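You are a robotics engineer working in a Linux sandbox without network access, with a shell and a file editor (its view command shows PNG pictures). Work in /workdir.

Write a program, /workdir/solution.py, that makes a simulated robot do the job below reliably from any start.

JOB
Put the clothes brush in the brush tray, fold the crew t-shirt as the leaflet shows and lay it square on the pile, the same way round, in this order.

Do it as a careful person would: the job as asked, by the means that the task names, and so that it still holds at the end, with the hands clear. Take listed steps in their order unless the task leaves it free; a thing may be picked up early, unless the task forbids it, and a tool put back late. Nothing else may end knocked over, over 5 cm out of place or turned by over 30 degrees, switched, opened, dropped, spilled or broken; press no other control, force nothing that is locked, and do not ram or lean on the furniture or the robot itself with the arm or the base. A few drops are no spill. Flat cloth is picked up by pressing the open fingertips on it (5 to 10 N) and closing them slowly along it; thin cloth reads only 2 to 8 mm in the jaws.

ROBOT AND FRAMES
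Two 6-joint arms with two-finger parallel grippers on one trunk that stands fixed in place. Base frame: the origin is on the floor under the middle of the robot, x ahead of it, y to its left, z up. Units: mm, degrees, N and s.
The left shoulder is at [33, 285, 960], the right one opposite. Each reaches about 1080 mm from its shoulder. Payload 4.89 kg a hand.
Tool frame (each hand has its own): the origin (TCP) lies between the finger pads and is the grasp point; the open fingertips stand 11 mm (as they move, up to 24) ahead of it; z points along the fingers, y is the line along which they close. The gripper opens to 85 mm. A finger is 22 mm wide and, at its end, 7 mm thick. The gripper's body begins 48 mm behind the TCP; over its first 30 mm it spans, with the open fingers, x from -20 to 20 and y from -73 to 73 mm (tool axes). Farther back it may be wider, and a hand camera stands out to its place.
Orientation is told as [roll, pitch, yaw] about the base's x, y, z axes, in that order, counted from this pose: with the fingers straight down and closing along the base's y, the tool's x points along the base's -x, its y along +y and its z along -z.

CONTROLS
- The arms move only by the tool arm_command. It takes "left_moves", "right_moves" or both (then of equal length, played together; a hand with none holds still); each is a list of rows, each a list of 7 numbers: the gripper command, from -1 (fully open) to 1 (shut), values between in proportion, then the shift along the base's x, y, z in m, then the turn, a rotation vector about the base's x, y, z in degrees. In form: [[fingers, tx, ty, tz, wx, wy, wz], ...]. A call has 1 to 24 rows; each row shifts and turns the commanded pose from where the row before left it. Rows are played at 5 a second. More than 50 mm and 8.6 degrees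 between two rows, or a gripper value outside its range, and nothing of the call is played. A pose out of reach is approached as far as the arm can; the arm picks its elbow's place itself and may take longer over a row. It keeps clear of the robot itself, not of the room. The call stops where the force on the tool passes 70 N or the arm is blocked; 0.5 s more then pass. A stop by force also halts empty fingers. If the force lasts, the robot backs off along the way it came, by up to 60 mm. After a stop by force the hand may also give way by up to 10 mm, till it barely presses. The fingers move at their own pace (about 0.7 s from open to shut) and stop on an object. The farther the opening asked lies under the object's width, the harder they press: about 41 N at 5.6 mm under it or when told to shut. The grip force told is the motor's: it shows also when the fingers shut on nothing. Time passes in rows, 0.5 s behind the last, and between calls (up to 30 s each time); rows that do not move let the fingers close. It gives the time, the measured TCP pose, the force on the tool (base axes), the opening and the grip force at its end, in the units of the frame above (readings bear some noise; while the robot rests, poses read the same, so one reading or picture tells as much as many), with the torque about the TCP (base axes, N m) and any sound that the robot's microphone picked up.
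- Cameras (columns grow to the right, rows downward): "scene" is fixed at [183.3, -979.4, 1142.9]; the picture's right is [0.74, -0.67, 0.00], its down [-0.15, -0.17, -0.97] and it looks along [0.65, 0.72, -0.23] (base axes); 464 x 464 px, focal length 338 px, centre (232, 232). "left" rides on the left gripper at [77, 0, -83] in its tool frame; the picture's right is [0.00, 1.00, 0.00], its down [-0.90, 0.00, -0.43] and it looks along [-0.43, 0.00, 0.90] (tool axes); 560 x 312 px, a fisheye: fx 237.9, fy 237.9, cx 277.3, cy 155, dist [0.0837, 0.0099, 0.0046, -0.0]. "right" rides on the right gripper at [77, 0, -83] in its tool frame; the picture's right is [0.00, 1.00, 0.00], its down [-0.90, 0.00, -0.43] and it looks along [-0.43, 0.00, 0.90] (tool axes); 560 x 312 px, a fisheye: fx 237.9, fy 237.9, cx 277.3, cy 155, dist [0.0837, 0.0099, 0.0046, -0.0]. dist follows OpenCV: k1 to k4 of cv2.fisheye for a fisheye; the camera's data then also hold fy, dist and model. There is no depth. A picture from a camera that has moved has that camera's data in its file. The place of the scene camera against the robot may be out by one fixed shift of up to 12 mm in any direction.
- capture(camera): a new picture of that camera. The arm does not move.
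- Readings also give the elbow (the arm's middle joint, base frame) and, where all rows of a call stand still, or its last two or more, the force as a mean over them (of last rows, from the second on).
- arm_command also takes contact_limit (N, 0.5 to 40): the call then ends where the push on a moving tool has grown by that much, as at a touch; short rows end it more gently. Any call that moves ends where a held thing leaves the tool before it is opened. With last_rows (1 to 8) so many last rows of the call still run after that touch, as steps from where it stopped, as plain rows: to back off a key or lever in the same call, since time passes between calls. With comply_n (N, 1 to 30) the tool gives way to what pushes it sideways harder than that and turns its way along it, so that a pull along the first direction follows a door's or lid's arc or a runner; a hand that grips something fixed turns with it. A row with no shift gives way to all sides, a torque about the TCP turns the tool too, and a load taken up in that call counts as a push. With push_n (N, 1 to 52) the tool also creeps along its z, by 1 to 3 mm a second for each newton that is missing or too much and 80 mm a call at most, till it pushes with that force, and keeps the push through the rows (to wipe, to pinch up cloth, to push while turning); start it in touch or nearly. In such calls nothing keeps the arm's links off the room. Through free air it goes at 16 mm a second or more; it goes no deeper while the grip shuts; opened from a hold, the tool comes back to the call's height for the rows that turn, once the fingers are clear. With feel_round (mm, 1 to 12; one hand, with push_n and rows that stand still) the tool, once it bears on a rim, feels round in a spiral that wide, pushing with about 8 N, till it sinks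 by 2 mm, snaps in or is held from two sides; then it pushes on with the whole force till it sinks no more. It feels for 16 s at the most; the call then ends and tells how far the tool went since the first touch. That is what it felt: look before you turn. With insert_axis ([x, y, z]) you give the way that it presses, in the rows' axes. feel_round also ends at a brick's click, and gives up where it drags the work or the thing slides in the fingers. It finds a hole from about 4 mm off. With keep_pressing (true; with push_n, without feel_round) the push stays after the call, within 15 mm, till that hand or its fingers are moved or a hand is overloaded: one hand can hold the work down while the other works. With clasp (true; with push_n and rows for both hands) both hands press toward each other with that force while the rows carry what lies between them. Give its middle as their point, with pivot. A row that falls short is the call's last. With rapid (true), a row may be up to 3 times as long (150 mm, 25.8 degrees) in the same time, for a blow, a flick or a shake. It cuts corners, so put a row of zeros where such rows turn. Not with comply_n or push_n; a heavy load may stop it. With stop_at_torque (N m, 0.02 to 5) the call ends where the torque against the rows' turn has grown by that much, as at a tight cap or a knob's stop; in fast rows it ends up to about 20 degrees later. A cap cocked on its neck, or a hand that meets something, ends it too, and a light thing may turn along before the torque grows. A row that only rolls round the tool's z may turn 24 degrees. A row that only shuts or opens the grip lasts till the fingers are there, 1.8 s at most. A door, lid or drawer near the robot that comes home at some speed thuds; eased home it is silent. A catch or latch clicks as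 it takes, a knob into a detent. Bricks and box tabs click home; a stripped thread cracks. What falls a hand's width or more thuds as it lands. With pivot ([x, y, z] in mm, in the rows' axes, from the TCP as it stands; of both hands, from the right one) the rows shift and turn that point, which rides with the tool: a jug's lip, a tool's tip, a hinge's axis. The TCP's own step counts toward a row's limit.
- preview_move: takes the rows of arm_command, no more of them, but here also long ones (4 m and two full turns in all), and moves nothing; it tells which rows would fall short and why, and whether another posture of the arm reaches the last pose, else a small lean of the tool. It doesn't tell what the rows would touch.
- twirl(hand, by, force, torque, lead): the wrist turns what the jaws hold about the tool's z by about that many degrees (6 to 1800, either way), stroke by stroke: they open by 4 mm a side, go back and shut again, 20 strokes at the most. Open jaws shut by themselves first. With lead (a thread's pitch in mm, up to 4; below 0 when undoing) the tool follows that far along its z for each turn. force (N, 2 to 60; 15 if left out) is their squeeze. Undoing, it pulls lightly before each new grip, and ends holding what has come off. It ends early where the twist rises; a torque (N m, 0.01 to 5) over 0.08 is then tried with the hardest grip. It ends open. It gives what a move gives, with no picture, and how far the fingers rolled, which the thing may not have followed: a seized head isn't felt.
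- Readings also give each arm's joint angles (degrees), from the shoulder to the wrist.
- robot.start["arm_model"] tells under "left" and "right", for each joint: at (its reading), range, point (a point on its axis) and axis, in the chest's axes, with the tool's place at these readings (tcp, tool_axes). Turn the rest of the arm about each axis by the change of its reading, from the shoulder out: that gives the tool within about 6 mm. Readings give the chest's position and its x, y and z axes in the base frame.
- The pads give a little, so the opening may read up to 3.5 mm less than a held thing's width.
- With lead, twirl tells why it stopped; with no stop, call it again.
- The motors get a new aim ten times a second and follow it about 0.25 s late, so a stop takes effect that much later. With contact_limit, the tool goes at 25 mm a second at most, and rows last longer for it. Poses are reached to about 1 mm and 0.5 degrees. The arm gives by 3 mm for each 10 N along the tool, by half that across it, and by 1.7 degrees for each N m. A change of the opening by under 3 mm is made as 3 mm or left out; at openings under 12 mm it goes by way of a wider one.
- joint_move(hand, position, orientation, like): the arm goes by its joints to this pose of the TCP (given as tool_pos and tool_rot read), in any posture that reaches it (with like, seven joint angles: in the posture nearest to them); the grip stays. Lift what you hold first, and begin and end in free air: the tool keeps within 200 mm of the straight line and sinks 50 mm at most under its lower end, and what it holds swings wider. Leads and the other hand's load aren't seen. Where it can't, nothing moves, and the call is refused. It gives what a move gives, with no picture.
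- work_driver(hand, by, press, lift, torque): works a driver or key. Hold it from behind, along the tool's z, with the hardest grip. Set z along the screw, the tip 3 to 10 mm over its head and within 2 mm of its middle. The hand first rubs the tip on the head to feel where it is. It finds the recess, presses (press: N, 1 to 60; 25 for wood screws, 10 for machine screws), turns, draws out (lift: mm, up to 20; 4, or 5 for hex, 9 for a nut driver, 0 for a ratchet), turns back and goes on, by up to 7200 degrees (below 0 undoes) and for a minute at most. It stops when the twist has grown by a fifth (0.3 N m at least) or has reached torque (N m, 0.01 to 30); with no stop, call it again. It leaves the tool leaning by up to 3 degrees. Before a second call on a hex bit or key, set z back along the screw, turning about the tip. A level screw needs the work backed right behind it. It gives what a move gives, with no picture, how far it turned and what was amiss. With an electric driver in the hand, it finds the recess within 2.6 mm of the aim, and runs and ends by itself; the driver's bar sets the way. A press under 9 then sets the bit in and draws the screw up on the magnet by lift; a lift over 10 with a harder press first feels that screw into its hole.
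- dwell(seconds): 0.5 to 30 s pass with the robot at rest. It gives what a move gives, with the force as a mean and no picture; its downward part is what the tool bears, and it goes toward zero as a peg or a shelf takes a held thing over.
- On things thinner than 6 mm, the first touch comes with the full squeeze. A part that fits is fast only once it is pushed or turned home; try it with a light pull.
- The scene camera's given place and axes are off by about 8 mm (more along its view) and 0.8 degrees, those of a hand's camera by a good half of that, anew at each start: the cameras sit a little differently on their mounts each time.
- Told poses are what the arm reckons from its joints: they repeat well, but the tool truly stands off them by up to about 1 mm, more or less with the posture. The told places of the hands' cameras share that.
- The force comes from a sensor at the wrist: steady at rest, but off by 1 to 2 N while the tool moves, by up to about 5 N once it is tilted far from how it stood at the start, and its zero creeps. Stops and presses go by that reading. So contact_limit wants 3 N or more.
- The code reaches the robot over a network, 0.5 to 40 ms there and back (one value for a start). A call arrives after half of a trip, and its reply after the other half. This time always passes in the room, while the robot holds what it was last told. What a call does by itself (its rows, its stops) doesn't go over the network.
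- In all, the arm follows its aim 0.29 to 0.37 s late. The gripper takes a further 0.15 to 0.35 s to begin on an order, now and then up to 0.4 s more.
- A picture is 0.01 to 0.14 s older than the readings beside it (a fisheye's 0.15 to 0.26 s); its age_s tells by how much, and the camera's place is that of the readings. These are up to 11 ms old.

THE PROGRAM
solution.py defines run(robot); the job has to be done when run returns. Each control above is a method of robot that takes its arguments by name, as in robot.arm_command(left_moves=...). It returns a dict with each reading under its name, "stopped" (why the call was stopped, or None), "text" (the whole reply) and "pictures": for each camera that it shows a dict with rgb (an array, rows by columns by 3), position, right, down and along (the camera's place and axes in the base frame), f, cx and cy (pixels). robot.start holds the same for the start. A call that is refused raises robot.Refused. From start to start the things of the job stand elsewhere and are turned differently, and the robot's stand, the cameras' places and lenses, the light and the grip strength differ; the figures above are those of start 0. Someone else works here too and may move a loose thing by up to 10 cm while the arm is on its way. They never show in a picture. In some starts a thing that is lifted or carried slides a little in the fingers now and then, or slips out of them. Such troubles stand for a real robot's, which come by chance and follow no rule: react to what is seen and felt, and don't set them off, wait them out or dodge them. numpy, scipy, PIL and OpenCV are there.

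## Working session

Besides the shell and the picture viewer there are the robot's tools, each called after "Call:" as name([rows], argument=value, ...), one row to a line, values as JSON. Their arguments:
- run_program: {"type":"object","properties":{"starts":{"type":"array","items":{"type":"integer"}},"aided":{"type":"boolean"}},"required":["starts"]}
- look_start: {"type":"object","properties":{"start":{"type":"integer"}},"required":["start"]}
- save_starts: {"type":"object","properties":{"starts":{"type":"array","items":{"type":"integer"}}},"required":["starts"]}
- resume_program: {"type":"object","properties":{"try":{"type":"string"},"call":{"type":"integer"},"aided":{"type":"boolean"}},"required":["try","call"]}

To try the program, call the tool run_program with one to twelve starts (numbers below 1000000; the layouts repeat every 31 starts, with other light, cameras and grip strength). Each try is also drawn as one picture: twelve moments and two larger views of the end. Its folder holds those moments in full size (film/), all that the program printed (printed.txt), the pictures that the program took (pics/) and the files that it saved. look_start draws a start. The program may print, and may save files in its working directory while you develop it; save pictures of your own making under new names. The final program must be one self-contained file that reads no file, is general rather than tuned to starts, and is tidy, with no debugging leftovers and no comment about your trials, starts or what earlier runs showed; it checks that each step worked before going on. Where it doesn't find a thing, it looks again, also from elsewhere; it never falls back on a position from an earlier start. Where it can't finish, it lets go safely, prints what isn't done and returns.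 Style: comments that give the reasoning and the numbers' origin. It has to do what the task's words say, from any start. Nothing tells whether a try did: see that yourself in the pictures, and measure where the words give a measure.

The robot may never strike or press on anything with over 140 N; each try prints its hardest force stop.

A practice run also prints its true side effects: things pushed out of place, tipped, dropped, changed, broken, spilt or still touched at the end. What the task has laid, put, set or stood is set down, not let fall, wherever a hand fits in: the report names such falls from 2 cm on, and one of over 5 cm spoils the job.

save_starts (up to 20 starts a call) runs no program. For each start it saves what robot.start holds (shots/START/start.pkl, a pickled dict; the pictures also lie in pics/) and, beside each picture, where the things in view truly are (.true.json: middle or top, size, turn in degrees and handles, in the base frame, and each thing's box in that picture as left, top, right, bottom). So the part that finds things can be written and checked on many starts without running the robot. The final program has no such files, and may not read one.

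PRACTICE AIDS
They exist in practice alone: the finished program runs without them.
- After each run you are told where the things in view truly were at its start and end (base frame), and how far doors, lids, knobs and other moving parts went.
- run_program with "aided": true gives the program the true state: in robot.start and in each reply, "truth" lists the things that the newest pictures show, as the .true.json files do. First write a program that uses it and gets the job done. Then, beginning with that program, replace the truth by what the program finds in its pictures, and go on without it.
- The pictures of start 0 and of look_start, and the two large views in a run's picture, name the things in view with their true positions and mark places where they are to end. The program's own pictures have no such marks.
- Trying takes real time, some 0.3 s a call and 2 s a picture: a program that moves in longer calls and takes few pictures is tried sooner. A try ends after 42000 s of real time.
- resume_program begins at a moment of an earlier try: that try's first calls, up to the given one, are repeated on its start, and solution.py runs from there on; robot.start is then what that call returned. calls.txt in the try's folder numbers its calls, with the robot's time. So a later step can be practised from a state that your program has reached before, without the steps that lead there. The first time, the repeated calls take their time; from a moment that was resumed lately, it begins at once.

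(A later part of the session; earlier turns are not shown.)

```bash
cd /workdir; cat core.py arms.py
```

```text
import copy
import math
import numpy as np
import cv2
from scipy.optimize import least_squares
from scipy.spatial.transform import Rotation

HANDS = ('left', 'right')
TABLE = 740.0


def vec(*values):
    return np.array(values, float)


def heading(degrees):
    return vec(math.cos(math.radians(degrees)), math.sin(math.radians(degrees)))


def bearing(direction):
    return math.degrees(math.atan2(direction[1], direction[0]))


def at(xy, z):
    xy = np.asarray(xy, float)[..., :2]
    return np.concatenate([xy, np.broadcast_to(z, xy.shape[:-1])[..., None]], -1)


# ---------------------------------------------------------------- pictures

class Picture:
    """A hand camera's picture with a colour score: 0 on the table, 1 on cloth."""

    def __init__(self, data):
        self.data = data
        self.axes = np.transpose([data['right'], data['down'], data['along']])
        self.eye = vec(*data['position'])
        self.rgb = cv2.GaussianBlur(data['rgb'].astype(np.float32), (0, 0), 0.6)
        red, green, blue = np.moveaxis(self.rgb, -1, 0)
        warmth = (red - blue) / (red + blue + 6)
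        lit = self.rgb.max(-1) > 50
        cold = warmth[lit & (warmth < -0.07)]
        warm = warmth[lit & (warmth > 0.35) & (green < 0.75 * red)]
        table = np.median(cold) if cold.size > 500 else -0.22
        cloth = np.median(warm) if warm.size > 500 else 0.58
        self.score = ((warmth - table) / (cloth - table)).astype(np.float32)

    def remounted(self, mount):
        """The same picture from a camera turned (3 angles) and shifted (3 lengths) in its own axes."""
        other = copy.copy(self)
        other.axes = self.axes @ Rotation.from_rotvec(mount[:3], degrees=True).as_matrix()
        other.eye = self.eye + self.axes @ mount[3:]
        return other

    def pixel(self, points):
        d = self.data
        x, y, z = np.moveaxis((np.asarray(points, float) - self.eye) @ self.axes, -1, 0)
        r = np.maximum(np.hypot(x, y), 1e-9)
        angle = np.arctan2(r, z)
        scale = angle * np.polyval([*d['dist'][::-1], 1], angle ** 2) / r
        return np.stack([d['cx'] + d['f'] * x * scale, d['cy'] + d['fy'] * y * scale], -1)

    def sample(self, image, points):
        """The image's values at a 2-D array of points; NaN outside the picture."""
        uv = self.pixel(points).astype(np.float32)
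        return cv2.remap(image, uv[..., 0], uv[..., 1], cv2.INTER_LINEAR,
                         borderMode=cv2.BORDER_CONSTANT, borderValue=[math.nan] * 3)


def edge_offsets(picture, points, normals, z, span):
    """How far along each normal cloth gives way to bare table (NaN where it doesn't)."""
    steps = np.arange(-span - 9, span + 10, 1.0)
    s = picture.sample(picture.score, at(points[:, None] + steps[:, None] * normals[:, None], z))
    before, inner, outer, after = s[:, :-19], s[:, 9:-10], s[:, 10:-9], s[:, 19:]
    hit = (before > 0.7) & (inner >= 0.5) & (outer < 0.5) & (after < 0.2)
    offsets = steps[9:-10] + (inner - 0.5) / np.maximum(inner - outer, 1e-6)
    offsets = np.where(hit, offsets, np.inf)
    best = offsets[np.arange(len(points)), np.abs(offsets).argmin(1)]
    return np.where(np.isfinite(best), best, np.nan)


def along_outline(corners, counts):
    points, normals = [], []
    for a, b, n in zip(corners, corners[1:], counts):
        d = (b - a) / np.linalg.norm(b - a)
        points.append(a + (np.arange(n)[:, None] + 0.5) / max(n, 1) * (b - a))
        normals.append(np.tile([d[1], -d[0]], (n, 1)))
    return np.concatenate(points), np.concatenate(normals)


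def fit_outline(pictures, outline, guess, doubt, z, spans=(60, 45, 30, 20, 14, 14), hidden=None):
    guess, doubt = np.array(guess, float), np.array(doubt, float)
    p = guess.copy()
    counts = np.ceil(np.linalg.norm(np.diff(outline(p), axis=0), axis=1) / 6).astype(int)
    for span in spans:
        points, normals = along_outline(outline(p), counts)
        slopes = np.stack([((along_outline(outline(p + e), counts)[0] - points) * normals).sum(1) / 0.1
                           for e in np.eye(len(p)) * 0.1], 1)
        offsets = np.stack([edge_offsets(pic, points, normals, z, span) for pic in pictures])
        nearness = np.stack([np.linalg.norm(at(points, z) - pic.eye, axis=1) ** -4 for pic in pictures])
        nearness = nearness / nearness.max(0) * np.isfinite(offsets)
        seen = nearness.sum(0) > 0
        if hidden:
            seen &= ~hidden(points)
        offset = np.nansum(offsets * nearness, 0) / np.maximum(nearness.sum(0), 1e-9)
        step = np.zeros(len(p))
        for _ in range(5):
            miss = offset - slopes @ step
            w = seen / (1 + (miss / (span / 4)) ** 2) / 10 ** 2
            step = np.linalg.solve(slopes.T @ (slopes * w[:, None]) + np.diag(doubt ** -2),
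                                   slopes.T @ (w * offset) + (guess - p) / doubt ** 2)
        p += step
    miss = np.where(seen, offset - slopes @ step, np.nan)
    return p, points + normals * np.nan_to_num(offset)[:, None], miss


# ---------------------------------------------------------------- the shirt's shape

LENGTH, HALF = 677.0, 248.0
TOP_EDGE = [(0, 21), (35, 18), (60, 11), (78, 0), (92, 15), (145, 37), (207, 62), (365, 148)]
CUFF_LOW, ARMPIT = (297, 272), (HALF, 255)


class Frame:
    """Places on the shirt: u across it, v down from the collar's points."""

    def __init__(self, x, y, angle):
        self.origin, self.angle = vec(x, y), angle
        self.up, self.across = heading(angle), heading(angle - 90)

    def __call__(self, u, v):
        return self.origin + np.multiply.outer(u, self.across) - np.multiply.outer(v, self.up)

    def of(self, xy):
        rel = np.asarray(xy)[..., :2] - self.origin
        return vec(rel @ self.across, -rel @ self.up)


def top_edge(u):
    return float(np.interp(abs(u), *zip(*TOP_EDGE)))


def shoulders(u_far, u_near):
    inner = [(u, v) for u, v in TOP_EDGE if u < 100]
    return [(u_far, top_edge(u_far)), *inner[:0:-1], *[(-u, v) for u, v in inner], (u_near, top_edge(u_near))]


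def spread_outline(p):
    far_top, far_hem, near_hem, length, du, dv = p[3:]
    corners = [(far_hem, length), *shoulders(far_top, -TOP_EDGE[-2][0]),
               (-TOP_EDGE[-1][0] - du, TOP_EDGE[-1][1] + dv), (-CUFF_LOW[0] - du, CUFF_LOW[1] + dv),
               (-ARMPIT[0], ARMPIT[1]), (near_hem, length), (far_hem, length)]
    return Frame(*p[:3])(*np.transpose(corners))


def folded_outline(p):
    far_top, far_end, near_top, near_end, far_length, near_length = p[3:]
    corners = [(far_end, far_length), *shoulders(far_top, near_top), (near_end, near_length), (far_end, far_length)]
    return Frame(*p[:3])(*np.transpose(corners))


# ---------------------------------------------------------------- arms

TIP = 23.0
BASE = {'left': vec(60, 420, 960), 'right': vec(60, -420, 960)}
DOWN = np.diag([-1.0, 1.0, -1.0])
CAMERA = vec(77, 0, -83)


class GiveUp(Exception):
    pass


def swung(turn, tilt, toward):
    """The turn, with the fingertips swung by tilt toward a bearing."""
    return Rotation.from_rotvec(at(heading(toward - 90), 0.0) * tilt, degrees=True).as_matrix() @ turn


def tool(yaw=0.0, tilt=0.0, toward=0.0):
    """Fingers down, closing along y turned by yaw; then swung."""
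    return swung(Rotation.from_euler('z', yaw, degrees=True).as_matrix() @ DOWN, tilt, toward)


def stretch(hand, tip, turn):
    wrist = np.asarray(tip, float) - (TIP + 242) * turn[:, 2] - BASE[hand]
    side = 1 if hand == 'left' else -1
    plane = bearing(wrist) + side * math.degrees(math.asin(134 / max(np.hypot(*wrist[:2]), 135)))
    normal = at(heading(plane + 90), 0.0)
    link = np.cross(turn[:, 2], normal)
    return np.linalg.norm(wrist - normal * (wrist @ normal) - 100 * link / np.linalg.norm(link))


def reaches(hand, tip, turn):
    return stretch(hand, tip, turn) <= 805


def leaning(hand, tip, yaw, toward=None, least=0):
    """The most upright turn with which the hand reaches tip (failing that, the best one)."""
    if toward is None:
        toward = bearing(tip[:2] - BASE[hand][:2]) + (8 if hand == 'left' else -8)
    turns = [tool(yaw, tilt, toward) for tilt in range(least, 62, 2)]
    return min(turns, key=lambda turn: max(stretch(hand, tip, turn), 798))


def eased(hand, tip, turn):
    """The turn, with the fingers swung away from the shoulder as far as the reach needs."""
    turns = [swung(turn, tilt, bearing(tip - BASE[hand])) for tilt in range(0, 26)]
    return min(turns, key=lambda turn: max(stretch(hand, tip, turn), 808))


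def roll(hand, tip, turn):
    """The hand's yaw counted from its arm's direction; the wrist cannot take this past 180 degrees."""
    *_, z, w = Rotation.from_matrix(turn @ DOWN).as_quat()
    return (2 * math.degrees(math.atan2(z, w)) - bearing(tip - BASE[hand]) + 180) % 360 - 180


class Arms:
    def __init__(self, robot):
        self.robot, self.now = robot, robot.start
        self.aim = {hand: self.pose(hand) for hand in HANDS}
        self.jaw = {hand: (0.0 if self.now[hand + '_gripper_force'] > 2 else self.gap(hand)) for hand in HANDS}
        self.mount = {hand: np.zeros(6) for hand in HANDS}

    def pose(self, hand):
        turn = Rotation.from_euler('xyz', self.now[hand + '_tool_rot'], degrees=True).as_matrix() @ DOWN
        return vec(*self.now[hand + '_tool_pos']) + TIP * turn[:, 2], turn

    def tip(self, hand):
        return self.aim[hand][0].copy()

    def turn(self, hand):
        return self.aim[hand][1]

    def gap(self, hand):
        return self.now[hand + '_finger_gap']

    def force(self, hand):
        return vec(*self.now[hand + '_ft_force'])

    def picture(self, hand):
        self.shot = self.robot.capture(camera=hand)
        return Picture(self.shot['pictures'][hand]).remounted(self.mount[hand])

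    def move(self, *ways, step=45.0, batch=14, **options):
        """Each way maps a hand to (tip, turn, gap); None keeps a value. Returns why it stopped, or None."""
        hands = [hand for hand in HANDS if any(hand in way for way in ways)]
        rows = {hand: [] for hand in hands}
        for way in ways:
            goals, halfway, far_round = {}, {}, False
            for hand in hands:
                tip, turn, gap = (*way.get(hand, ()), None, None, None)[:3]
                old_tip, old_turn = self.aim[hand]
                tip = old_tip if tip is None else np.asarray(tip, float)
                goals[hand] = tip, eased(hand, tip, old_turn if turn is None else turn)
                self.jaw[hand] = self.jaw[hand] if gap is None else gap
                rolls, middle = [roll(hand, *pose) for pose in (self.aim[hand], goals[hand])], (tip + old_tip) / 2
                far_round |= np.ptp(rolls) > 140
                halfway[hand] = (middle, leaning(hand, middle, np.mean(rolls) + bearing(middle - BASE[hand]))) if hand in way else goals[hand]
            for poses in [halfway] * bool(far_round) + [goals]:
                count, legs = 1, {}
                for hand, (tip, turn) in poses.items():
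                    old_tip, old_turn = self.aim[hand]
                    shift = tip - old_tip - TIP * (turn[:, 2] - old_turn[:, 2])
                    spin = Rotation.from_matrix(turn @ old_turn.T).as_rotvec(degrees=True)
                    count = max(count, math.ceil(np.linalg.norm(shift) / way.get('step', step)),
                                math.ceil(np.linalg.norm(spin) / 8.4))
                    self.aim[hand], legs[hand] = (tip, turn), (shift / 1000, spin)
                for hand, (shift, spin) in legs.items():
                    fingers = float(np.clip(1 - self.jaw[hand] / 42.5, -1, 1))
                    rows[hand] += [[fingers, *map(float, shift / count), *map(float, spin / count)]] * count
        total = len(rows[hands[0]])
        size = math.ceil(total / math.ceil(total / batch))
        for first in range(0, total, size):
            self.now = self.robot.arm_command(**{hand + '_moves': rows[hand][first:first + size] for hand in hands},
                                              **options)
            if self.now['stopped']:
                break
        for hand in hands:
            if self.now['stopped'] or np.linalg.norm(self.pose(hand)[0] - self.aim[hand][0]) > 9:
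                log('   !off', hand, (self.now['stopped'] or '')[:90], self.aim[hand][0], self.pose(hand)[0])
                self.aim[hand] = self.pose(hand)
        return self.now['stopped']

    def go(self, step=45.0, contact_limit=None, **way):
        return self.move(way, step=step, **({'contact_limit': contact_limit} if contact_limit else {}))


def eye_at(eye, yaw, tilt):
    """Hand pose that puts the camera at eye, the open fingers swung by tilt toward the picture's bottom."""
    turn = tool(yaw, tilt, yaw)
    return eye - turn @ CAMERA + TIP * turn[:, 2], turn, 85
```

```bash
cd /workdir; cat find.py dev.py flags.py mk.sh steps.py last.py mock2.py
```

```text
# ---------------------------------------------------------------- finding things

CELL = 2.0
GRID = np.stack(np.meshgrid(np.arange(500, 1400, CELL), np.arange(-950, 950, CELL), indexing='ij'), -1)
FINGERS = [[(140, 170), (215, 170), (215, 312), (0, 312)], [(345, 170), (420, 170), (560, 312), (345, 312)],
           [(0, 292), (560, 292), (560, 312), (0, 312)]]
PILE_TOP, PILE_WIDTH, PILE_LENGTH = TABLE + 39, 286.0, 372.0
BRUSH_SIZE, BRUSH_HEIGHT = (130.0, 42.0), 33.0
TRAY_SIZE, TRAY_HEIGHT = (180.0, 95.0), 22.0


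def unhidden(picture, points):
    free = cv2.fillPoly(np.ones(picture.score.shape, np.float32), [np.int32(FINGERS[0])], 0)
    for corners in FINGERS[1:]:
        cv2.fillPoly(free, [np.int32(corners)], 0)
    return picture.sample(free, points) > 0.99


def mount_error(first, second):
    points = at(GRID, TABLE + 15)
    views, both = [], np.ones(GRID.shape[:2], np.uint8)
    for picture in (first, second):
        grey = np.nan_to_num(picture.sample(np.log(picture.rgb[..., 0] + 20), points))
        detail = cv2.GaussianBlur(grey, (0, 0), 1) - cv2.GaussianBlur(grey, (0, 0), 6)
        views.append(np.uint8(np.clip(128 + 350 * detail, 0, 255)))
        both &= unhidden(picture, points)
    both &= np.linalg.norm(GRID - first.eye[:2], axis=-1) < 650
    both = cv2.erode(both, np.ones((27, 27))) & cv2.dilate(np.uint8(first.sample(first.score, points) > 0.8), np.ones((9, 9)))
    here = cv2.goodFeaturesToTrack(views[0], 150, 0.02, 6, mask=both, blockSize=9)
    spots = np.zeros((2, 0, 3))
    if here is not None and len(here) >= 10:
        there, found, _ = cv2.calcOpticalFlowPyrLK(*views, here, None, winSize=(23, 23), maxLevel=2)
        spots = [at(GRID[0, 0] + CELL * cells[found[:, 0] > 0, 0, ::-1], TABLE + 15) for cells in (here, there)]

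    light = np.maximum(first.rgb, second.rgb).max(-1)[222:240].mean(0)
    dark = np.flatnonzero(light < 0.6 * np.percentile(light[225:330], 20))
    jaw_column = (dark[dark < 277].max(initial=0) + dark[dark > 277].min(initial=554)) / 2
    jaw_middle = first.eye + first.axes @ vec(0, 41, 117)

    def landing(picture, spot, mount):
        eye = picture.eye + picture.axes @ mount[3:]
        ray = (spot - picture.eye) @ Rotation.from_rotvec(picture.axes @ mount[:3], degrees=True).as_matrix().T
        return (eye + ray * (spot[:, 2:] - eye[2]) / ray[:, 2:])[:, :2]

    def misses(mount):
        apart = (landing(first, spots[0], mount) - landing(second, spots[1], mount)).ravel()
        off_middle = first.remounted(mount).pixel(jaw_middle)[0] - jaw_column
        return [*apart / np.sqrt(1 + (apart / 3) ** 2) / 3, off_middle / 0.7, *mount / np.repeat([0.3, 3.0], 3)]

    return least_squares(misses, np.zeros(6)).x


def plan_view(pictures, z):
    """Colour score and colour on the plane at height z, from the nearest camera that sees each cell."""
    points = at(GRID, z)
    nearest = np.full(GRID.shape[:2], np.inf)
    score, rgb = np.full(GRID.shape[:2], np.nan, np.float32), np.zeros(points.shape, np.float32)
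    for picture in pictures:
        distance = np.linalg.norm(GRID - picture.eye[:2], axis=-1)
        better = unhidden(picture, points) & (distance < nearest)
        nearest[better] = distance[better]
        score[better] = picture.sample(picture.score, points)[better]
        rgb[better] = picture.sample(picture.rgb, points)[better]
    return score, rgb


def blobs(mask, smallest, opening=3):
    """Outlines (table coordinates) of the mask's patches, largest first."""
    mask = cv2.morphologyEx(np.uint8(mask), cv2.MORPH_OPEN, np.ones((opening, opening)))
    contours = cv2.findContours(mask, cv2.RETR_EXTERNAL, cv2.CHAIN_APPROX_NONE)[0]
    outlines = [np.float32(GRID[0, 0] + CELL * c[:, 0, ::-1]) for c in contours]
    return sorted((o for o in outlines if cv2.contourArea(o) > smallest), key=cv2.contourArea, reverse=True)


class Box:
    """The smallest rectangle round an outline; angle is that of its long side."""

    def __init__(self, outline, near_angle=0.0):
        centre, (a, b), angle = cv2.minAreaRect(outline)
        self.centre, self.size = vec(*centre), vec(max(a, b), min(a, b)) + CELL
        self.angle = (angle + (0 if a >= b else 90) - near_angle + 90) % 180 - 90 + near_angle
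        self.filled = cv2.contourArea(outline) / max(a * b, 1)

    def like(self, size, tolerance):
        return self.filled > 0.8 and np.all(np.abs(self.size - size) < tolerance)


def is_cloth(score, rgb):
    return (score > 0.65) & (rgb[..., 1] < 0.76 * rgb[..., 0])


def find_table(pictures):
    score, _ = plan_view(pictures, TABLE)
    patches = blobs(score < 0.14, 3e5, 7)
    if not patches:
        return None
    x, y = patches[0].T
    left = np.percentile(y[x < x.min() + 300], 99)
    return np.median(x[(x < x.min() + 25) & (y < left - 40) & (y > y.min() + 40)]) - CELL, left


def find_tray(pictures, edge, left_end):
    score, rgb = plan_view(pictures, TABLE + 0.7 * TRAY_HEIGHT)
    pale = (score > 0.16) & ~is_cloth(score, rgb) & (GRID[..., 0] > edge + 8) & (GRID[..., 1] < left_end - 14)
    pale &= rgb[..., 2] > 0.45 * np.median(rgb[score < 0.14][:, 2])
    for outline in blobs(cv2.morphologyEx(np.uint8(pale), cv2.MORPH_CLOSE, np.ones((5, 5))), 8000, 7):
        box = Box(outline, 90)
        if outline[:, 1].max() > left_end - 20 and 125 < box.size[0] < TRAY_SIZE[0] + 30:
            box.centre += heading(box.angle) * (TRAY_SIZE[0] + 3 - box.size[0]) / 2
            box.size[0] = TRAY_SIZE[0]
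        if box.like(vec(*TRAY_SIZE) + 5, 22) and box.centre[0] < edge + 450 and box.centre[1] > left_end - 800:
            return box


def find_brush(picture):
    z = PILE_TOP + BRUSH_HEIGHT
    score, rgb = plan_view([picture], z)
    red, green = rgb[..., 0], rgb[..., 1]
    wood = (green > 0.76 * red) & (green < red) & (red > 90)
    wood &= np.linalg.norm(GRID - picture.eye[:2], axis=-1) < 1.15 * (picture.eye[2] - z)
    found = []
    for rank, level in enumerate((0.46, 0.41, 0.36)):
        for outline in blobs(wood & (score > level), 1500, 5):
            box = Box(outline)
            ray = at(box.centre, z) - picture.eye
            shrink = BRUSH_SIZE[0] / box.size[0]
            height = picture.eye[2] + ray[2] * shrink
            if box.like(vec(*BRUSH_SIZE) / shrink, 12) and TABLE - 20 < height < TABLE + 140:
                usual = min(TABLE + BRUSH_HEIGHT + 2, z, key=lambda level: abs(level - height))
                height = usual if height < usual + 0.09 * -ray[2] else height
                found.append((np.hypot(*ray[:2]) + 10 * rank, picture.eye + ray * (height - picture.eye[2]) / ray[2], box.angle))
    return min(found, key=lambda item: item[0])[1:] if found else None


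def find_pile(pictures):
    score, rgb = plan_view(pictures, PILE_TOP - 8)
    for outline in blobs(is_cloth(score, rgb), 6e4, 5):
        box = Box(outline)
        if box.like((PILE_LENGTH + 10, PILE_WIDTH + 10), 45):
            guess = [*box.centre + heading(box.angle) * PILE_LENGTH / 2, box.angle, *np.repeat([140, -140, 365], 2)]
            fit = fit_outline(pictures, folded_outline, guess, [30, 30, 4, 4, 4, 4, 4, 6, 6], PILE_TOP - 8, (30, 20, 14, 14))
            return Frame(*fit[0][:3])


def neck_outline(p):
    corners = [(78, 0), *shoulders(80, -207)[4:]]
    corners[-1] = (-207, top_edge(207) + p[3])
    return Frame(*p[:3])(*np.transpose(corners))


def over(pile, xy, margin=0.0):
    u, v = pile.of(xy)
    return (np.abs(u) < PILE_WIDTH / 2 + margin) & (np.abs(v - PILE_LENGTH / 2 + 5) < PILE_LENGTH / 2 + margin)


def find_heap(pictures, pile):
    score, rgb = plan_view(pictures, TABLE + 4)
    heaps = blobs(is_cloth(score, rgb) & ~over(pile, GRID, 45), 4e4)
    return heaps[0] if heaps else None


def find_neck(pictures, pile):
    heap = find_heap(pictures, pile)
    if heap is None:
        return None
    score, _ = plan_view(pictures, TABLE + 4)
    score = np.clip(np.nan_to_num(score, nan=0.5), 0, 1)
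    best = (-1, None)
    for angle in range(-60, 61, 4):
        points, normals = along_outline(neck_outline([0, 0, angle, 10]), [4, 4, 4, 4, 4, 4, 3, 6])
        origins = heap - Frame(0, 0, angle)(-78, 0)
        sides = []
        for side in (-5, 5):
            cells = np.float32((origins[:, None] + points + side * normals - GRID[0, 0]) / CELL)
            sides.append(cv2.remap(score, cells[..., 1], cells[..., 0], cv2.INTER_LINEAR).mean(1))
        match = sides[0] - sides[1]
        if match.max() > best[0]:
            best = match.max(), [*origins[match.argmax()], angle, 10]
    p, _, miss = fit_outline(pictures, neck_outline, best[1], [15, 15, 5, 15], TABLE + 4, (14, 14, 10))
    if np.mean(np.abs(miss) < 3) > 0.85:
        return Frame(*p[:3])


def chest(picture, frame, z, margin):
    """The contrast pattern on the packet's chest, in its own frame."""
    u, v = np.meshgrid(np.arange(-90 - margin, 91 + margin, CELL), np.arange(90 - margin, 301 + margin, CELL))
    places = frame(u, v)
    light = picture.sample(np.log(picture.rgb[..., 0] + 20), at(places, z(places) if callable(z) else z))
    light = np.nan_to_num(light, nan=np.nanmedian(light))
    return cv2.GaussianBlur(light, (0, 0), 0.8) - cv2.GaussianBlur(light, (0, 0), 9)


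def find_chest(picture, patch, guess, pile, margin=60):
    def height(places):
        beside = -pile.of(places)[0] - PILE_WIDTH / 2
        return np.interp(beside, (0, 80), (PILE_TOP + 14, TABLE + 15))

    best = (-1, guess)
    for spins in (np.arange(-18, 19, 3), np.arange(-2, 2.1, 0.5)):
        start = best[1]
        for spin in spins:
            frame = Frame(*start(0, 195) - Frame(0, 0, start.angle + spin)(0, 195), start.angle + spin)
            _, match, _, cell = cv2.minMaxLoc(cv2.matchTemplate(chest(picture, frame, height, margin), patch, cv2.TM_CCOEFF_NORMED))
            if match > best[0]:
                best = match, Frame(*frame(*vec(*cell) * CELL - margin), frame.angle)
    return best[::-1]


import time, os, re
np.set_printoptions(precision=1, suppress=True, linewidth=200)
T0 = time.time()
def log(*a):
    with open('log.txt', 'a') as f: print(*a, file=f)
def start_no(): return int(re.findall(r'start(\d+)', os.getcwd())[-1])
def truth(r):
    t = r.get('truth', [])
    return t if isinstance(t, list) else t['things']
def rep(arms, m=''):
    l = arms.now
    log(f"{m} t={l['t']} real={time.time()-T0:.0f}", *[f"{h[0]}:{arms.pose(h)[0]} F{l[h+'_ft_force']} gap {l[h+'_finger_gap']}/{l[h+'_gripper_force']}" for h in HANDS], l['stopped'] or '')
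def logtruth(arms, only=None):
    for t in truth(arms.shot):
        if only and only not in t['name']: continue
        log('   truth', {k: v for k, v in t.items() if k not in ('box',)})
def scene(arms):
    arms.shot = arms.robot.capture(camera='scene'); logtruth(arms, 'orange crew t-shirt')
STOP_EARLY = False
cat core.py arms.py "$@" > solution.py
# top views after each measured step:  steps.py RUN out first last starts...
import sys,glob,json
from show import topview,overlay,mont,L
import numpy as np,cv2
def pairs(r):
    fs=sorted(glob.glob(r+'/pics/*.png'));out=[]
    for a,b,c in zip(fs,fs[1:],fs[2:]):
        if a.endswith('left.png') and b.endswith('right.png') and c.endswith('scene.png') and '000' not in a:
            pa,pb=[json.load(open(f[:-4]+'.json'))['position'] for f in (a,b)]
            if pa[2]>1270: out.append(((a,b),(a,b)))
            elif 1170<pa[2]<1190 and pb[2]<1020: out.append(((a,),(a,b)))
            elif 1195<pb[2]<1225 and pa[2]<1070: out.append(((b,),(a,b)))
    return out
if __name__=='__main__':
    run,out=sys.argv[1:3];k0,k1=map(int,sys.argv[3:5]);ims=[];lab=[]
    for s in sys.argv[5:]:
        r=f'runs/{run}_start{s}';ps=pairs(r)
        for k in range(k0,k1+1):
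            if k>=len(ps): ims.append(np.zeros((10,10,3),np.uint8));lab.append('');continue
            D=[L.loadpic(f) for f in ps[k][0]];y=np.mean([d['position'][1] for d in D])
            if len(D)==2: im,px=topview(D,748,560,1150,y-400,y+420,1.9)
            else:
                x=D[0]['position'][0]
                im,px=topview(D,760,x-270,x+290,y-260,y+260,1.8)
            ims.append(im);lab.append(f'{s}/{k}')
    n=k1-k0+1
    mont(ims,n*max(1,1900//(n*max(i.shape[1] for i in ims))),out,lab)
import sys,glob
from mont import mont
import cv2
run,out,n=sys.argv[1],sys.argv[2],int(sys.argv[3]);ims=[];lab=[]
for s in sys.argv[4:]:
    fs=sorted(glob.glob(f'runs/{run}_start{s}/pics/*scene.png'))[-n:]
    ims+=[cv2.imread(f)[110:,20:420] for f in fs];lab+=[s+':'+f[-13:-10] for f in fs]
mont(ims,n,out,lab,min(1,4.7/n))
# kinematic dry run of the cloth steps, finders stubbed
import sys
args=sys.argv[1:];sys.argv=sys.argv[:1]
exec(open('mock.py').read())
for n in map(int,args):
    d=f'/tmp/mock/x_start{n}';os.makedirs(d,exist_ok=True);os.chdir(d);print('== start',n)
    if os.path.exists('log.txt'): os.remove('log.txt')
    G={};exec(compile(open('/workdir/solution.py').read(),'/workdir/solution.py','exec'),G)
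    r=M(n);T={t['name']:t for t in r.start['truth']};Frame=G['Frame'];vec=G['vec']
    c=T['orange crew t-shirt']['centre'];dx,dy=round(c[0]-845),round(c[1]-15)
    pc=T['folded crew t-shirt'];ang=pc['yaw']+90;pile=Frame(*(vec(*pc['centre'][:2])+G['heading'](ang)*181),ang)
    G['fit_outline']=lambda pics,o,g,*a,**k:(np.array(g,float),None,np.zeros(3))
    G['find_neck']=lambda *a:Frame(NECK[0]+dx,NECK[1]+dy,NECK[2]);NECK=(1043,62,1.3)
    G['find_pile']=lambda *a:pile
    G['find_heap']=lambda *a:np.array([[650+dx,-300+dy],[1050+dx,370+dy]])
    G['STOP_EARLY']=False
    G['edge_offsets']=lambda pic,pts,*a:np.zeros(len(pts));G['chest']=lambda *a:None;G['find_chest']=lambda p,pa,g,pi:(g,1)
    J=G['Job']
    def survey(s): s.edge,s.left_end=600+dx,650+dy;s.tray=type('T',(),dict(centre=vec(720,400)))
    J.survey=survey;J.stow_brush=J.look_into_tray=lambda s:True;J.shift_tray=lambda s,g:None
    for name in ('spread','fold_near_side','draw_near','fold_in_half','turn_round','lift_onto_pile','square_up','inspect'):
        def wrap(f,name=name):
            def g(s,*a):
                t=r.l['t'];o=f(s,*a);print(' ',name,round(r.l['t']-t,1),None if o is None else (o.origin.round() if hasattr(o,'origin') else np.round(o[:3])));return o
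            return g
        setattr(J,name,wrap(getattr(J,name)))
    G['run'](r)
```

```bash
cd /workdir; sed -n 1,330p job.py
```

```text
# ---------------------------------------------------------------- the job

WIDTH, FOLDED_LENGTH = 282.0, 362.0
REST = {'left': (vec(560, 560, 1080), tool(), 85), 'right': (vec(560, -620, 1080), tool(), 85)}
OTHER = {'left': 'right', 'right': 'left'}
UP = vec(0, 0, 1)


def mirrored(point, a, b):
    d = (b - a) / np.linalg.norm(b - a)
    return 2 * (a + d * ((point - a) @ d)) - point


def sink(turn, gap):
    """How far the lowest corner of the fingertips lies under their middle."""
    return 11 * abs(turn[2, 0]) + (gap / 2 + 5) * abs(turn[2, 1]) + (13 * (gap / 85) ** 2.5 - 2) * turn[2, 2]


class Spot:
    """Where and how a hand comes down on cloth; rim is the cloth's edge there as (point, outward direction)."""

    def __init__(self, place, turn, gap, layers, floor=TABLE, rim=None, force=6.5):
        self.turn, self.gap, self.rim, self.force = turn, gap, rim, force
        self.level = floor + 1.5 * layers
        self.tip = at(place, floor + sink(turn, gap) + (0.9 * layers - 1) * (rim is None))


def bite(hand, point, inward, depth, gap, layers, yaw, least=0):
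    """A pinch across the cloth's edge, the inner finger landing depth inside it."""
    place = point + heading(inward) * (depth - gap / 2)
    turn = leaning(hand, at(place, TABLE), yaw, (yaw + 90) % 180 - 90, least)
    if depth > gap + 3:
        spot = Spot(place, turn, gap, layers)
    else:
        spot = Spot(place, swung(turn, math.degrees(0.8 * layers / gap), inward), gap, layers, rim=True)
    spot.rim = point, -heading(inward)
    return spot


class Job:
    def __init__(self, robot):
        self.arms = Arms(robot)

    # ---- looking

    def look(self, *ways, **poses):
        self.arms.move(*ways, poses, {hand: () for hand in poses})
        return [self.arms.picture(hand) for hand in poses]

    def overview(self, *ways, left=380, right=-300, back=0):
        return self.look(*ways, left=eye_at(vec(600 - back, left, 1290), 0, 7.5), right=eye_at(vec(600 - back, right, 1290), 0, 7.5))

    def search(self, what, finder):
        for place in ({}, dict(left=520, right=-480), dict(left=220, right=-180, back=50)):
            found = finder(self.overview(**place))
            if found is not None:
                return found
        raise GiveUp(what + ' not found')

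    def survey(self):
        turned = self.look(left=eye_at(vec(600, 380, 1290), -90, 7.5), right=eye_at(vec(600, -300, 1290), 90, 7.5))
        for hand, first, second in zip(HANDS, self.overview(), turned):
            self.arms.mount[hand] = mount_error(first, second)
        self.edge, self.left_end = self.search('table', find_table)
        self.tray = self.search('tray', self.see_tray)
        log('mount', *[m.round(2).tolist() for m in self.arms.mount.values()], 'table', self.edge, self.left_end)

    def locate_pile(self):
        pile = self.search('pile', lambda pictures: find_pile(pictures[1:]))
        self.pile = find_pile(self.look(right=self.over_pile(pile))) or pile
        log('pile', self.pile(0, 181), self.pile.angle); logtruth(self.arms, 'folded')

    @staticmethod
    def over_pile(pile):
        for back in range(0, 150, 10):
            pose = eye_at(at(pile(0, 180 + back), 1210), -90, -10)
            if reaches('right', *pose[:2]):
                break
        return pose

    # ---- brush and tray

    def see_tray(self, pictures):
        return find_tray(pictures, self.edge, self.left_end)

    def look_into_tray(self):
        """The tray, seen from straight above, and whether the brush lies in it."""
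        for _ in range(3):
            pictures = self.look(left=eye_at(at(self.tray.centre, 1060), 0, -10))
            tray, before = self.see_tray(pictures), self.tray
            self.tray = tray or self.search('tray', self.see_tray)
            if tray and np.linalg.norm(tray.centre - before.centre) < 45:
                break
        brush = find_brush(*pictures)
        log('tray', self.tray.centre, self.tray.angle, self.tray.size, 'brush', brush); logtruth(self.arms, 'brush')
        if not brush:
            return False
        ends = brush[0][:2] + np.outer([1, -1], heading(brush[1])) * BRUSH_SIZE[0] / 2 - self.tray.centre
        return np.all(np.abs(ends @ np.transpose([heading(self.tray.angle), heading(self.tray.angle + 90)])) < (90, 30))

    def stow_brush(self):
        def nearest_brush(pictures):
            brushes = [(np.linalg.norm(found[0] - picture.eye), *found, pictures)
                       for picture in pictures if (found := find_brush(picture))]
            return min(brushes, key=lambda item: item[0])[1:] if brushes else None

        for _ in range(7):
            top, angle, pictures = self.search('brush', nearest_brush)
            log('brush', top, angle); logtruth(self.arms, 'brush')
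            hand = 'left' if stretch('left', top - 25 * UP, tool(angle)) < 816 else 'right'
            if not self.take_brush(hand, top, angle):
                continue
            if hand == 'left':
                self.brush_into_tray()
            else:
                self.set_brush_down(hand, self.free_spot(pictures), 0, TABLE)
            self.arms.move({hand: (at(self.arms.tip(hand), TABLE + 150),)}, {hand: (None, None, 85)})
            if hand == 'left' and self.look_into_tray():
                return
        raise GiveUp('the brush is not in the tray')

    def take_brush(self, hand, top, angle):
        arms = self.arms
        arms.go(**{OTHER[hand]: REST[OTHER[hand]]})
        for _ in range(3):
            hover = top + 108 * UP
            found = find_brush(*self.look(**{hand: (hover, leaning(hand, hover, angle), 85)}))
            if not found:
                return False
            moved = np.linalg.norm(found[0] - top)
            top, angle = found
            if moved < 20:
                break
        arms.go(**{hand: (top + 10 * UP, leaning(hand, top, angle), 70)})
        stop = arms.go(**{hand: (top - 24 * UP,)}, contact_limit=8)
        if not stop:
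            arms.go(**{hand: (None, None, 0)})
        rep(arms, 'brush grip')
        if stop or not self.holds_brush(hand):
            arms.move({hand: (None, None, 75)}, {hand: (top + 80 * UP,)})
            return False
        self.above_foot = arms.tip(hand)[2] - (top[2] - BRUSH_HEIGHT)
        arms.go(**{hand: (at(arms.tip(hand), max(top[2] + 10, TABLE + 100)),)}, step=30)
        return self.holds_brush(hand)

    def holds_brush(self, hand):
        return 28 < self.arms.gap(hand) < 50

    def free_spot(self, pictures):
        """The clearest bit of table, for the brush lying along x, that both hands reach."""
        room = CELL * cv2.distanceTransform(np.uint8(plan_view(pictures, TABLE)[0] < 0.2), cv2.DIST_L2, 5)
        room = cv2.erode(room, np.ones((int(80 / CELL), 1)))[::4, ::4]
        for index in np.argsort(-room, axis=None):
            spot = GRID[::4, ::4].reshape(-1, 2)[index]
            if room.flat[index] < 26:
                break
            if spot[0] < 900 and abs(spot[1]) < 330 and all(stretch(hand, at(spot, TABLE + 10), tool()) < 808 for hand in HANDS):
                return spot
        raise GiveUp('no free place to pass the brush to the left hand')

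    def set_brush_down(self, hand, spot, angle, floor):
        arms = self.arms
        down = at(spot, floor + self.above_foot)
        arms.move({hand: (at(spot, arms.tip(hand)[2]), tool(angle))}, {hand: (down + 30 * UP,)})
        if self.holds_brush(hand):
            arms.go(**{hand: (down - 14 * UP,)}, step=3.2, contact_limit=4)
        rep(arms, 'brush down')
        arms.move({hand: (None, None, 56)})

    def brush_into_tray(self):
        for offset in (vec(40, -200, 200), vec(0, -240, 300), vec(60, -130, 330)):
            tray = self.see_tray(self.look(left=(at(self.tray.centre, TABLE) + offset, tool())))
            if tray or not self.holds_brush('left'):
                break
        self.tray = tray or self.tray
        log('tray', self.tray.centre, self.tray.angle)
        if self.holds_brush('left'):
            self.set_brush_down('left', self.tray.centre - 7 * heading(self.tray.angle), self.tray.angle - 180, TABLE + 4)

    def shift_tray(self, goal):
        """Drag the tray, just seen from above, by its left wall."""
        arms = self.arms
        for _ in range(4):
            tray = self.tray
            if np.linalg.norm(goal - tray.centre) < 16:
                return
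            wall = at(tray.centre + heading(tray.angle) * (TRAY_SIZE[0] / 2 - 1), TABLE + 10)
            arms.move({'left': (wall + 60 * UP, tool(tray.angle - 90), 24)}, {'left': (wall + 22 * UP,)})
            if not arms.go(left=(wall,), contact_limit=5):
                arms.go(left=(None, None, 0))
                rep(arms, 'tray grip')
                if 1 < arms.gap('left') < 10:
                    arms.go(left=(wall + at(goal - tray.centre, 2.0),))
                    tray.centre = goal.copy()
            arms.move({'left': (None, None, 24)}, {'left': (arms.tip('left') + 60 * UP,)})
            self.look_into_tray()
        raise GiveUp('the tray would not move')

    # ---- handling cloth

    def press(self, spots):
        """Open fingertips onto the cloth. spots: hand -> Spot."""
        arms = self.arms
        tips = {hand: spot.tip.copy() for hand, spot in spots.items()}
        arms.move({hand: (tips[hand] + 80 * UP, spot.turn, spot.gap) for hand, spot in spots.items()},
                  {hand: (tips[hand] + 35 * UP,) for hand in spots}, {hand: () for hand in spots}, batch=10)
        zero = {hand: arms.force(hand)[2] for hand in spots}
        for hand, spot in spots.items():
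            if spot.rim:
                point, out = spot.rim
                offsets = edge_offsets(arms.picture(hand), point + np.outer([-4, 0, 4], [out[1], -out[0]]),
                                       np.tile(out, (3, 1)), spot.level, 18)
                log('  rim', hand, offsets)
                if np.isfinite(offsets).any():
                    tips[hand][:2] += np.nanmedian(offsets) * out
        arms.move({hand: (tips[hand] + 9 * UP,) for hand in spots}, {hand: (tips[hand],) for hand in spots})
        for _ in range(5):
            short = {hand: spot.force - (arms.force(hand)[2] - zero[hand]) for hand, spot in spots.items() if spot.force}
            rep(arms, '  press')
            if all(-0.55 < value / spots[hand].force < 0.35 for hand, value in short.items()):
                break
            arms.go(**{hand: (arms.tip(hand) - np.clip(0.42 * value, -3, 2.7) * UP,) for hand, value in short.items()})

    def pinch(self, spots, closer=0.0, lift=14):
        arms = self.arms
        todo = dict(spots)
        for attempt in range(2):
            self.press(todo)
            for hand in todo: arms.picture(hand)
            shifts = {hand: at(heading(bearing(arms.tip(OTHER[hand]) - arms.tip(hand))) * closer * (len(todo) == 2), 1.6) for hand in todo}
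            arms.go(**{hand: (arms.tip(hand) + shifts[hand], None, 0) for hand in todo})
            rep(arms, '  shut')
            arms.move({hand: (arms.tip(hand) + 3 * UP,) for hand in todo}, {hand: (arms.tip(hand) + lift * UP,) for hand in todo})
            rep(arms, '  pinched')
            self.peek(*spots)
            todo = {hand: spots[hand] for hand in todo if arms.gap(hand) < 0.8}
            if not todo:
                return
            for spot in todo.values():
                if spot.rim:
                    spot.tip[:2] -= 14 * spot.rim[1]
                    spot.rim = None
                spot.gap = max(spot.gap, 40)
        raise GiveUp('the cloth would not come up')

    def let_go(self, *hands, gap=34, onward=vec(0, 0)):
        arms = self.arms
        rep(arms, '  before letting go'); self.peek(*hands)
        ways = [{hand: (None, None, gap) for hand in hands}]
        if onward.any():
            ways.append({hand: (arms.tip(hand) + at(onward, -5.0),) for hand in hands})
            ways[-1]['step'] = 20
        ways.append({hand: (arms.tip(hand) + at(onward, 35.0) - 45 * arms.turn(hand)[:, 2],) for hand in hands})
        arms.move(*ways)

    def peek(self, *hands):
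        for hand in hands:
            self.arms.picture(hand)
        scene(self.arms)

    def fit(self, pictures, outline, guess, doubt, z):
        p, _, miss = fit_outline(pictures, outline, guess, doubt, z, hidden=lambda xy: over(self.pile, xy, 15))
        log('  guess', np.array(guess, float)); log('  FIT  ', p, 'seen', np.isfinite(miss).mean().round(2), 'good', np.mean(np.abs(miss) < 6).round(2))
        rep(self.arms, '  measured'); scene(self.arms)
        return p

    def measure(self, outline, guess, doubt, z):
        middle = Frame(*guess[:3])
        pictures = self.overview(left=max(middle(0, 60)[1], 120), right=min(middle(0, 600)[1], middle(0, 60)[1] - 440, 0))
        return self.fit(pictures, outline, guess, doubt, z)

    def measure_packet(self, guess, doubt):
        frame = Frame(*guess[:3])
        if abs(frame.angle) < 45:
            pictures = self.look(left=eye_at(vec(620, frame(0, 180)[1] + 400, 1050), -90, 30), right=self.over_pile(frame))[1:]
        else:
            pictures = self.look(left=eye_at(at(frame(0, 180), 1180), 0, -10), right=eye_at(at(frame(0, -240), 1000), 90, 30))[:1]
        self.last_view = pictures[0]
        return self.fit(pictures, folded_outline, guess, doubt, TABLE + 13)

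    def pile_side(self):
        return self.pile(-PILE_WIDTH / 2, vec(0, PILE_LENGTH))[:, 1].max()

    # ---- folding

    def spread(self):
        arms, edge = self.arms, self.edge
        heap = self.search('shirt', lambda pictures: find_heap(pictures, self.pile))
        middle = (heap.min(0) + heap.max(0)) / 2
        for back, side in ((290, 30), (330, 90), (270, -20)):
            eye = vec(min(heap[:, 0].max() - back, 800), middle[1] + side, 1100)
            neck = find_neck(self.look(left=eye_at(eye, 0, 7.5)), self.pile)
            if neck:
                break
        else:
            raise GiveUp("the shirt's collar was not found")
        log('neck', neck.origin, neck.angle)
        shoulder, tab = neck(-V['sh'], top_edge(V['sh']) + 22), neck(137.5, 106)
        yaw = neck.angle + 12
        self.pinch({'left': Spot(shoulder, leaning('left', at(shoulder, TABLE), yaw, yaw, least=20), 40, 2),
                    'right': Spot(tab, leaning('right', at(tab, TABLE + 28), neck.angle, neck.angle + 19, least=25), 40, 0, TABLE + 21, force=0)})

        hem_y = self.pile_side() + 65
        span, ahead = 585.0, 62.0
        high = TABLE + 387
        arms.move({'left': (arms.tip('left') + (-60, 40, 155),), 'right': (arms.tip('right') + (-80, -60, 175),)},
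                  {'left': (vec(edge, hem_y + span - 40, high), tool(36)), 'right': (vec(edge, hem_y + 20, high + ahead), tool(-15))})
        rep(arms, 'up')
        arms.go(left=(vec(edge - 150, hem_y + span, high), tool(72)), right=(vec(edge - 150, hem_y, high + ahead), tool(-30)), step=30)
        while span < 635:
            tension = (arms.force('right')[1] - arms.force('left')[1]) / 2
            rep(arms, f'hang span {span} tension {tension:.1f}')
            if tension > 1.9:
                break
            span += 10
            arms.go(left=(vec(edge - 150, hem_y + span, high),))
        self.peek('right')
        apart = math.hypot(span, ahead)
        arms.move({'left': (vec(edge - 90, hem_y + span, TABLE + 37),), 'right': (vec(edge - 90 + 0.3 * ahead, hem_y, TABLE + 37 + ahead),)},
                  {'left': (vec(edge + 40, hem_y + span, TABLE + 42),), 'right': (vec(edge + 40 + ahead, hem_y, TABLE + 42),)})
        rep(arms, 'edge')
        hem = vec(edge + 450, hem_y, TABLE + 18)
        while stretch('right', hem, tool(-30, 44, 20)) > 803:
            hem[0] -= 5
        lead = 140 - ahead
        while stretch('left', hem + (lead, apart, 3), tool(60, 46, 15)) > 803:
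            lead -= 5
        ways = []
```

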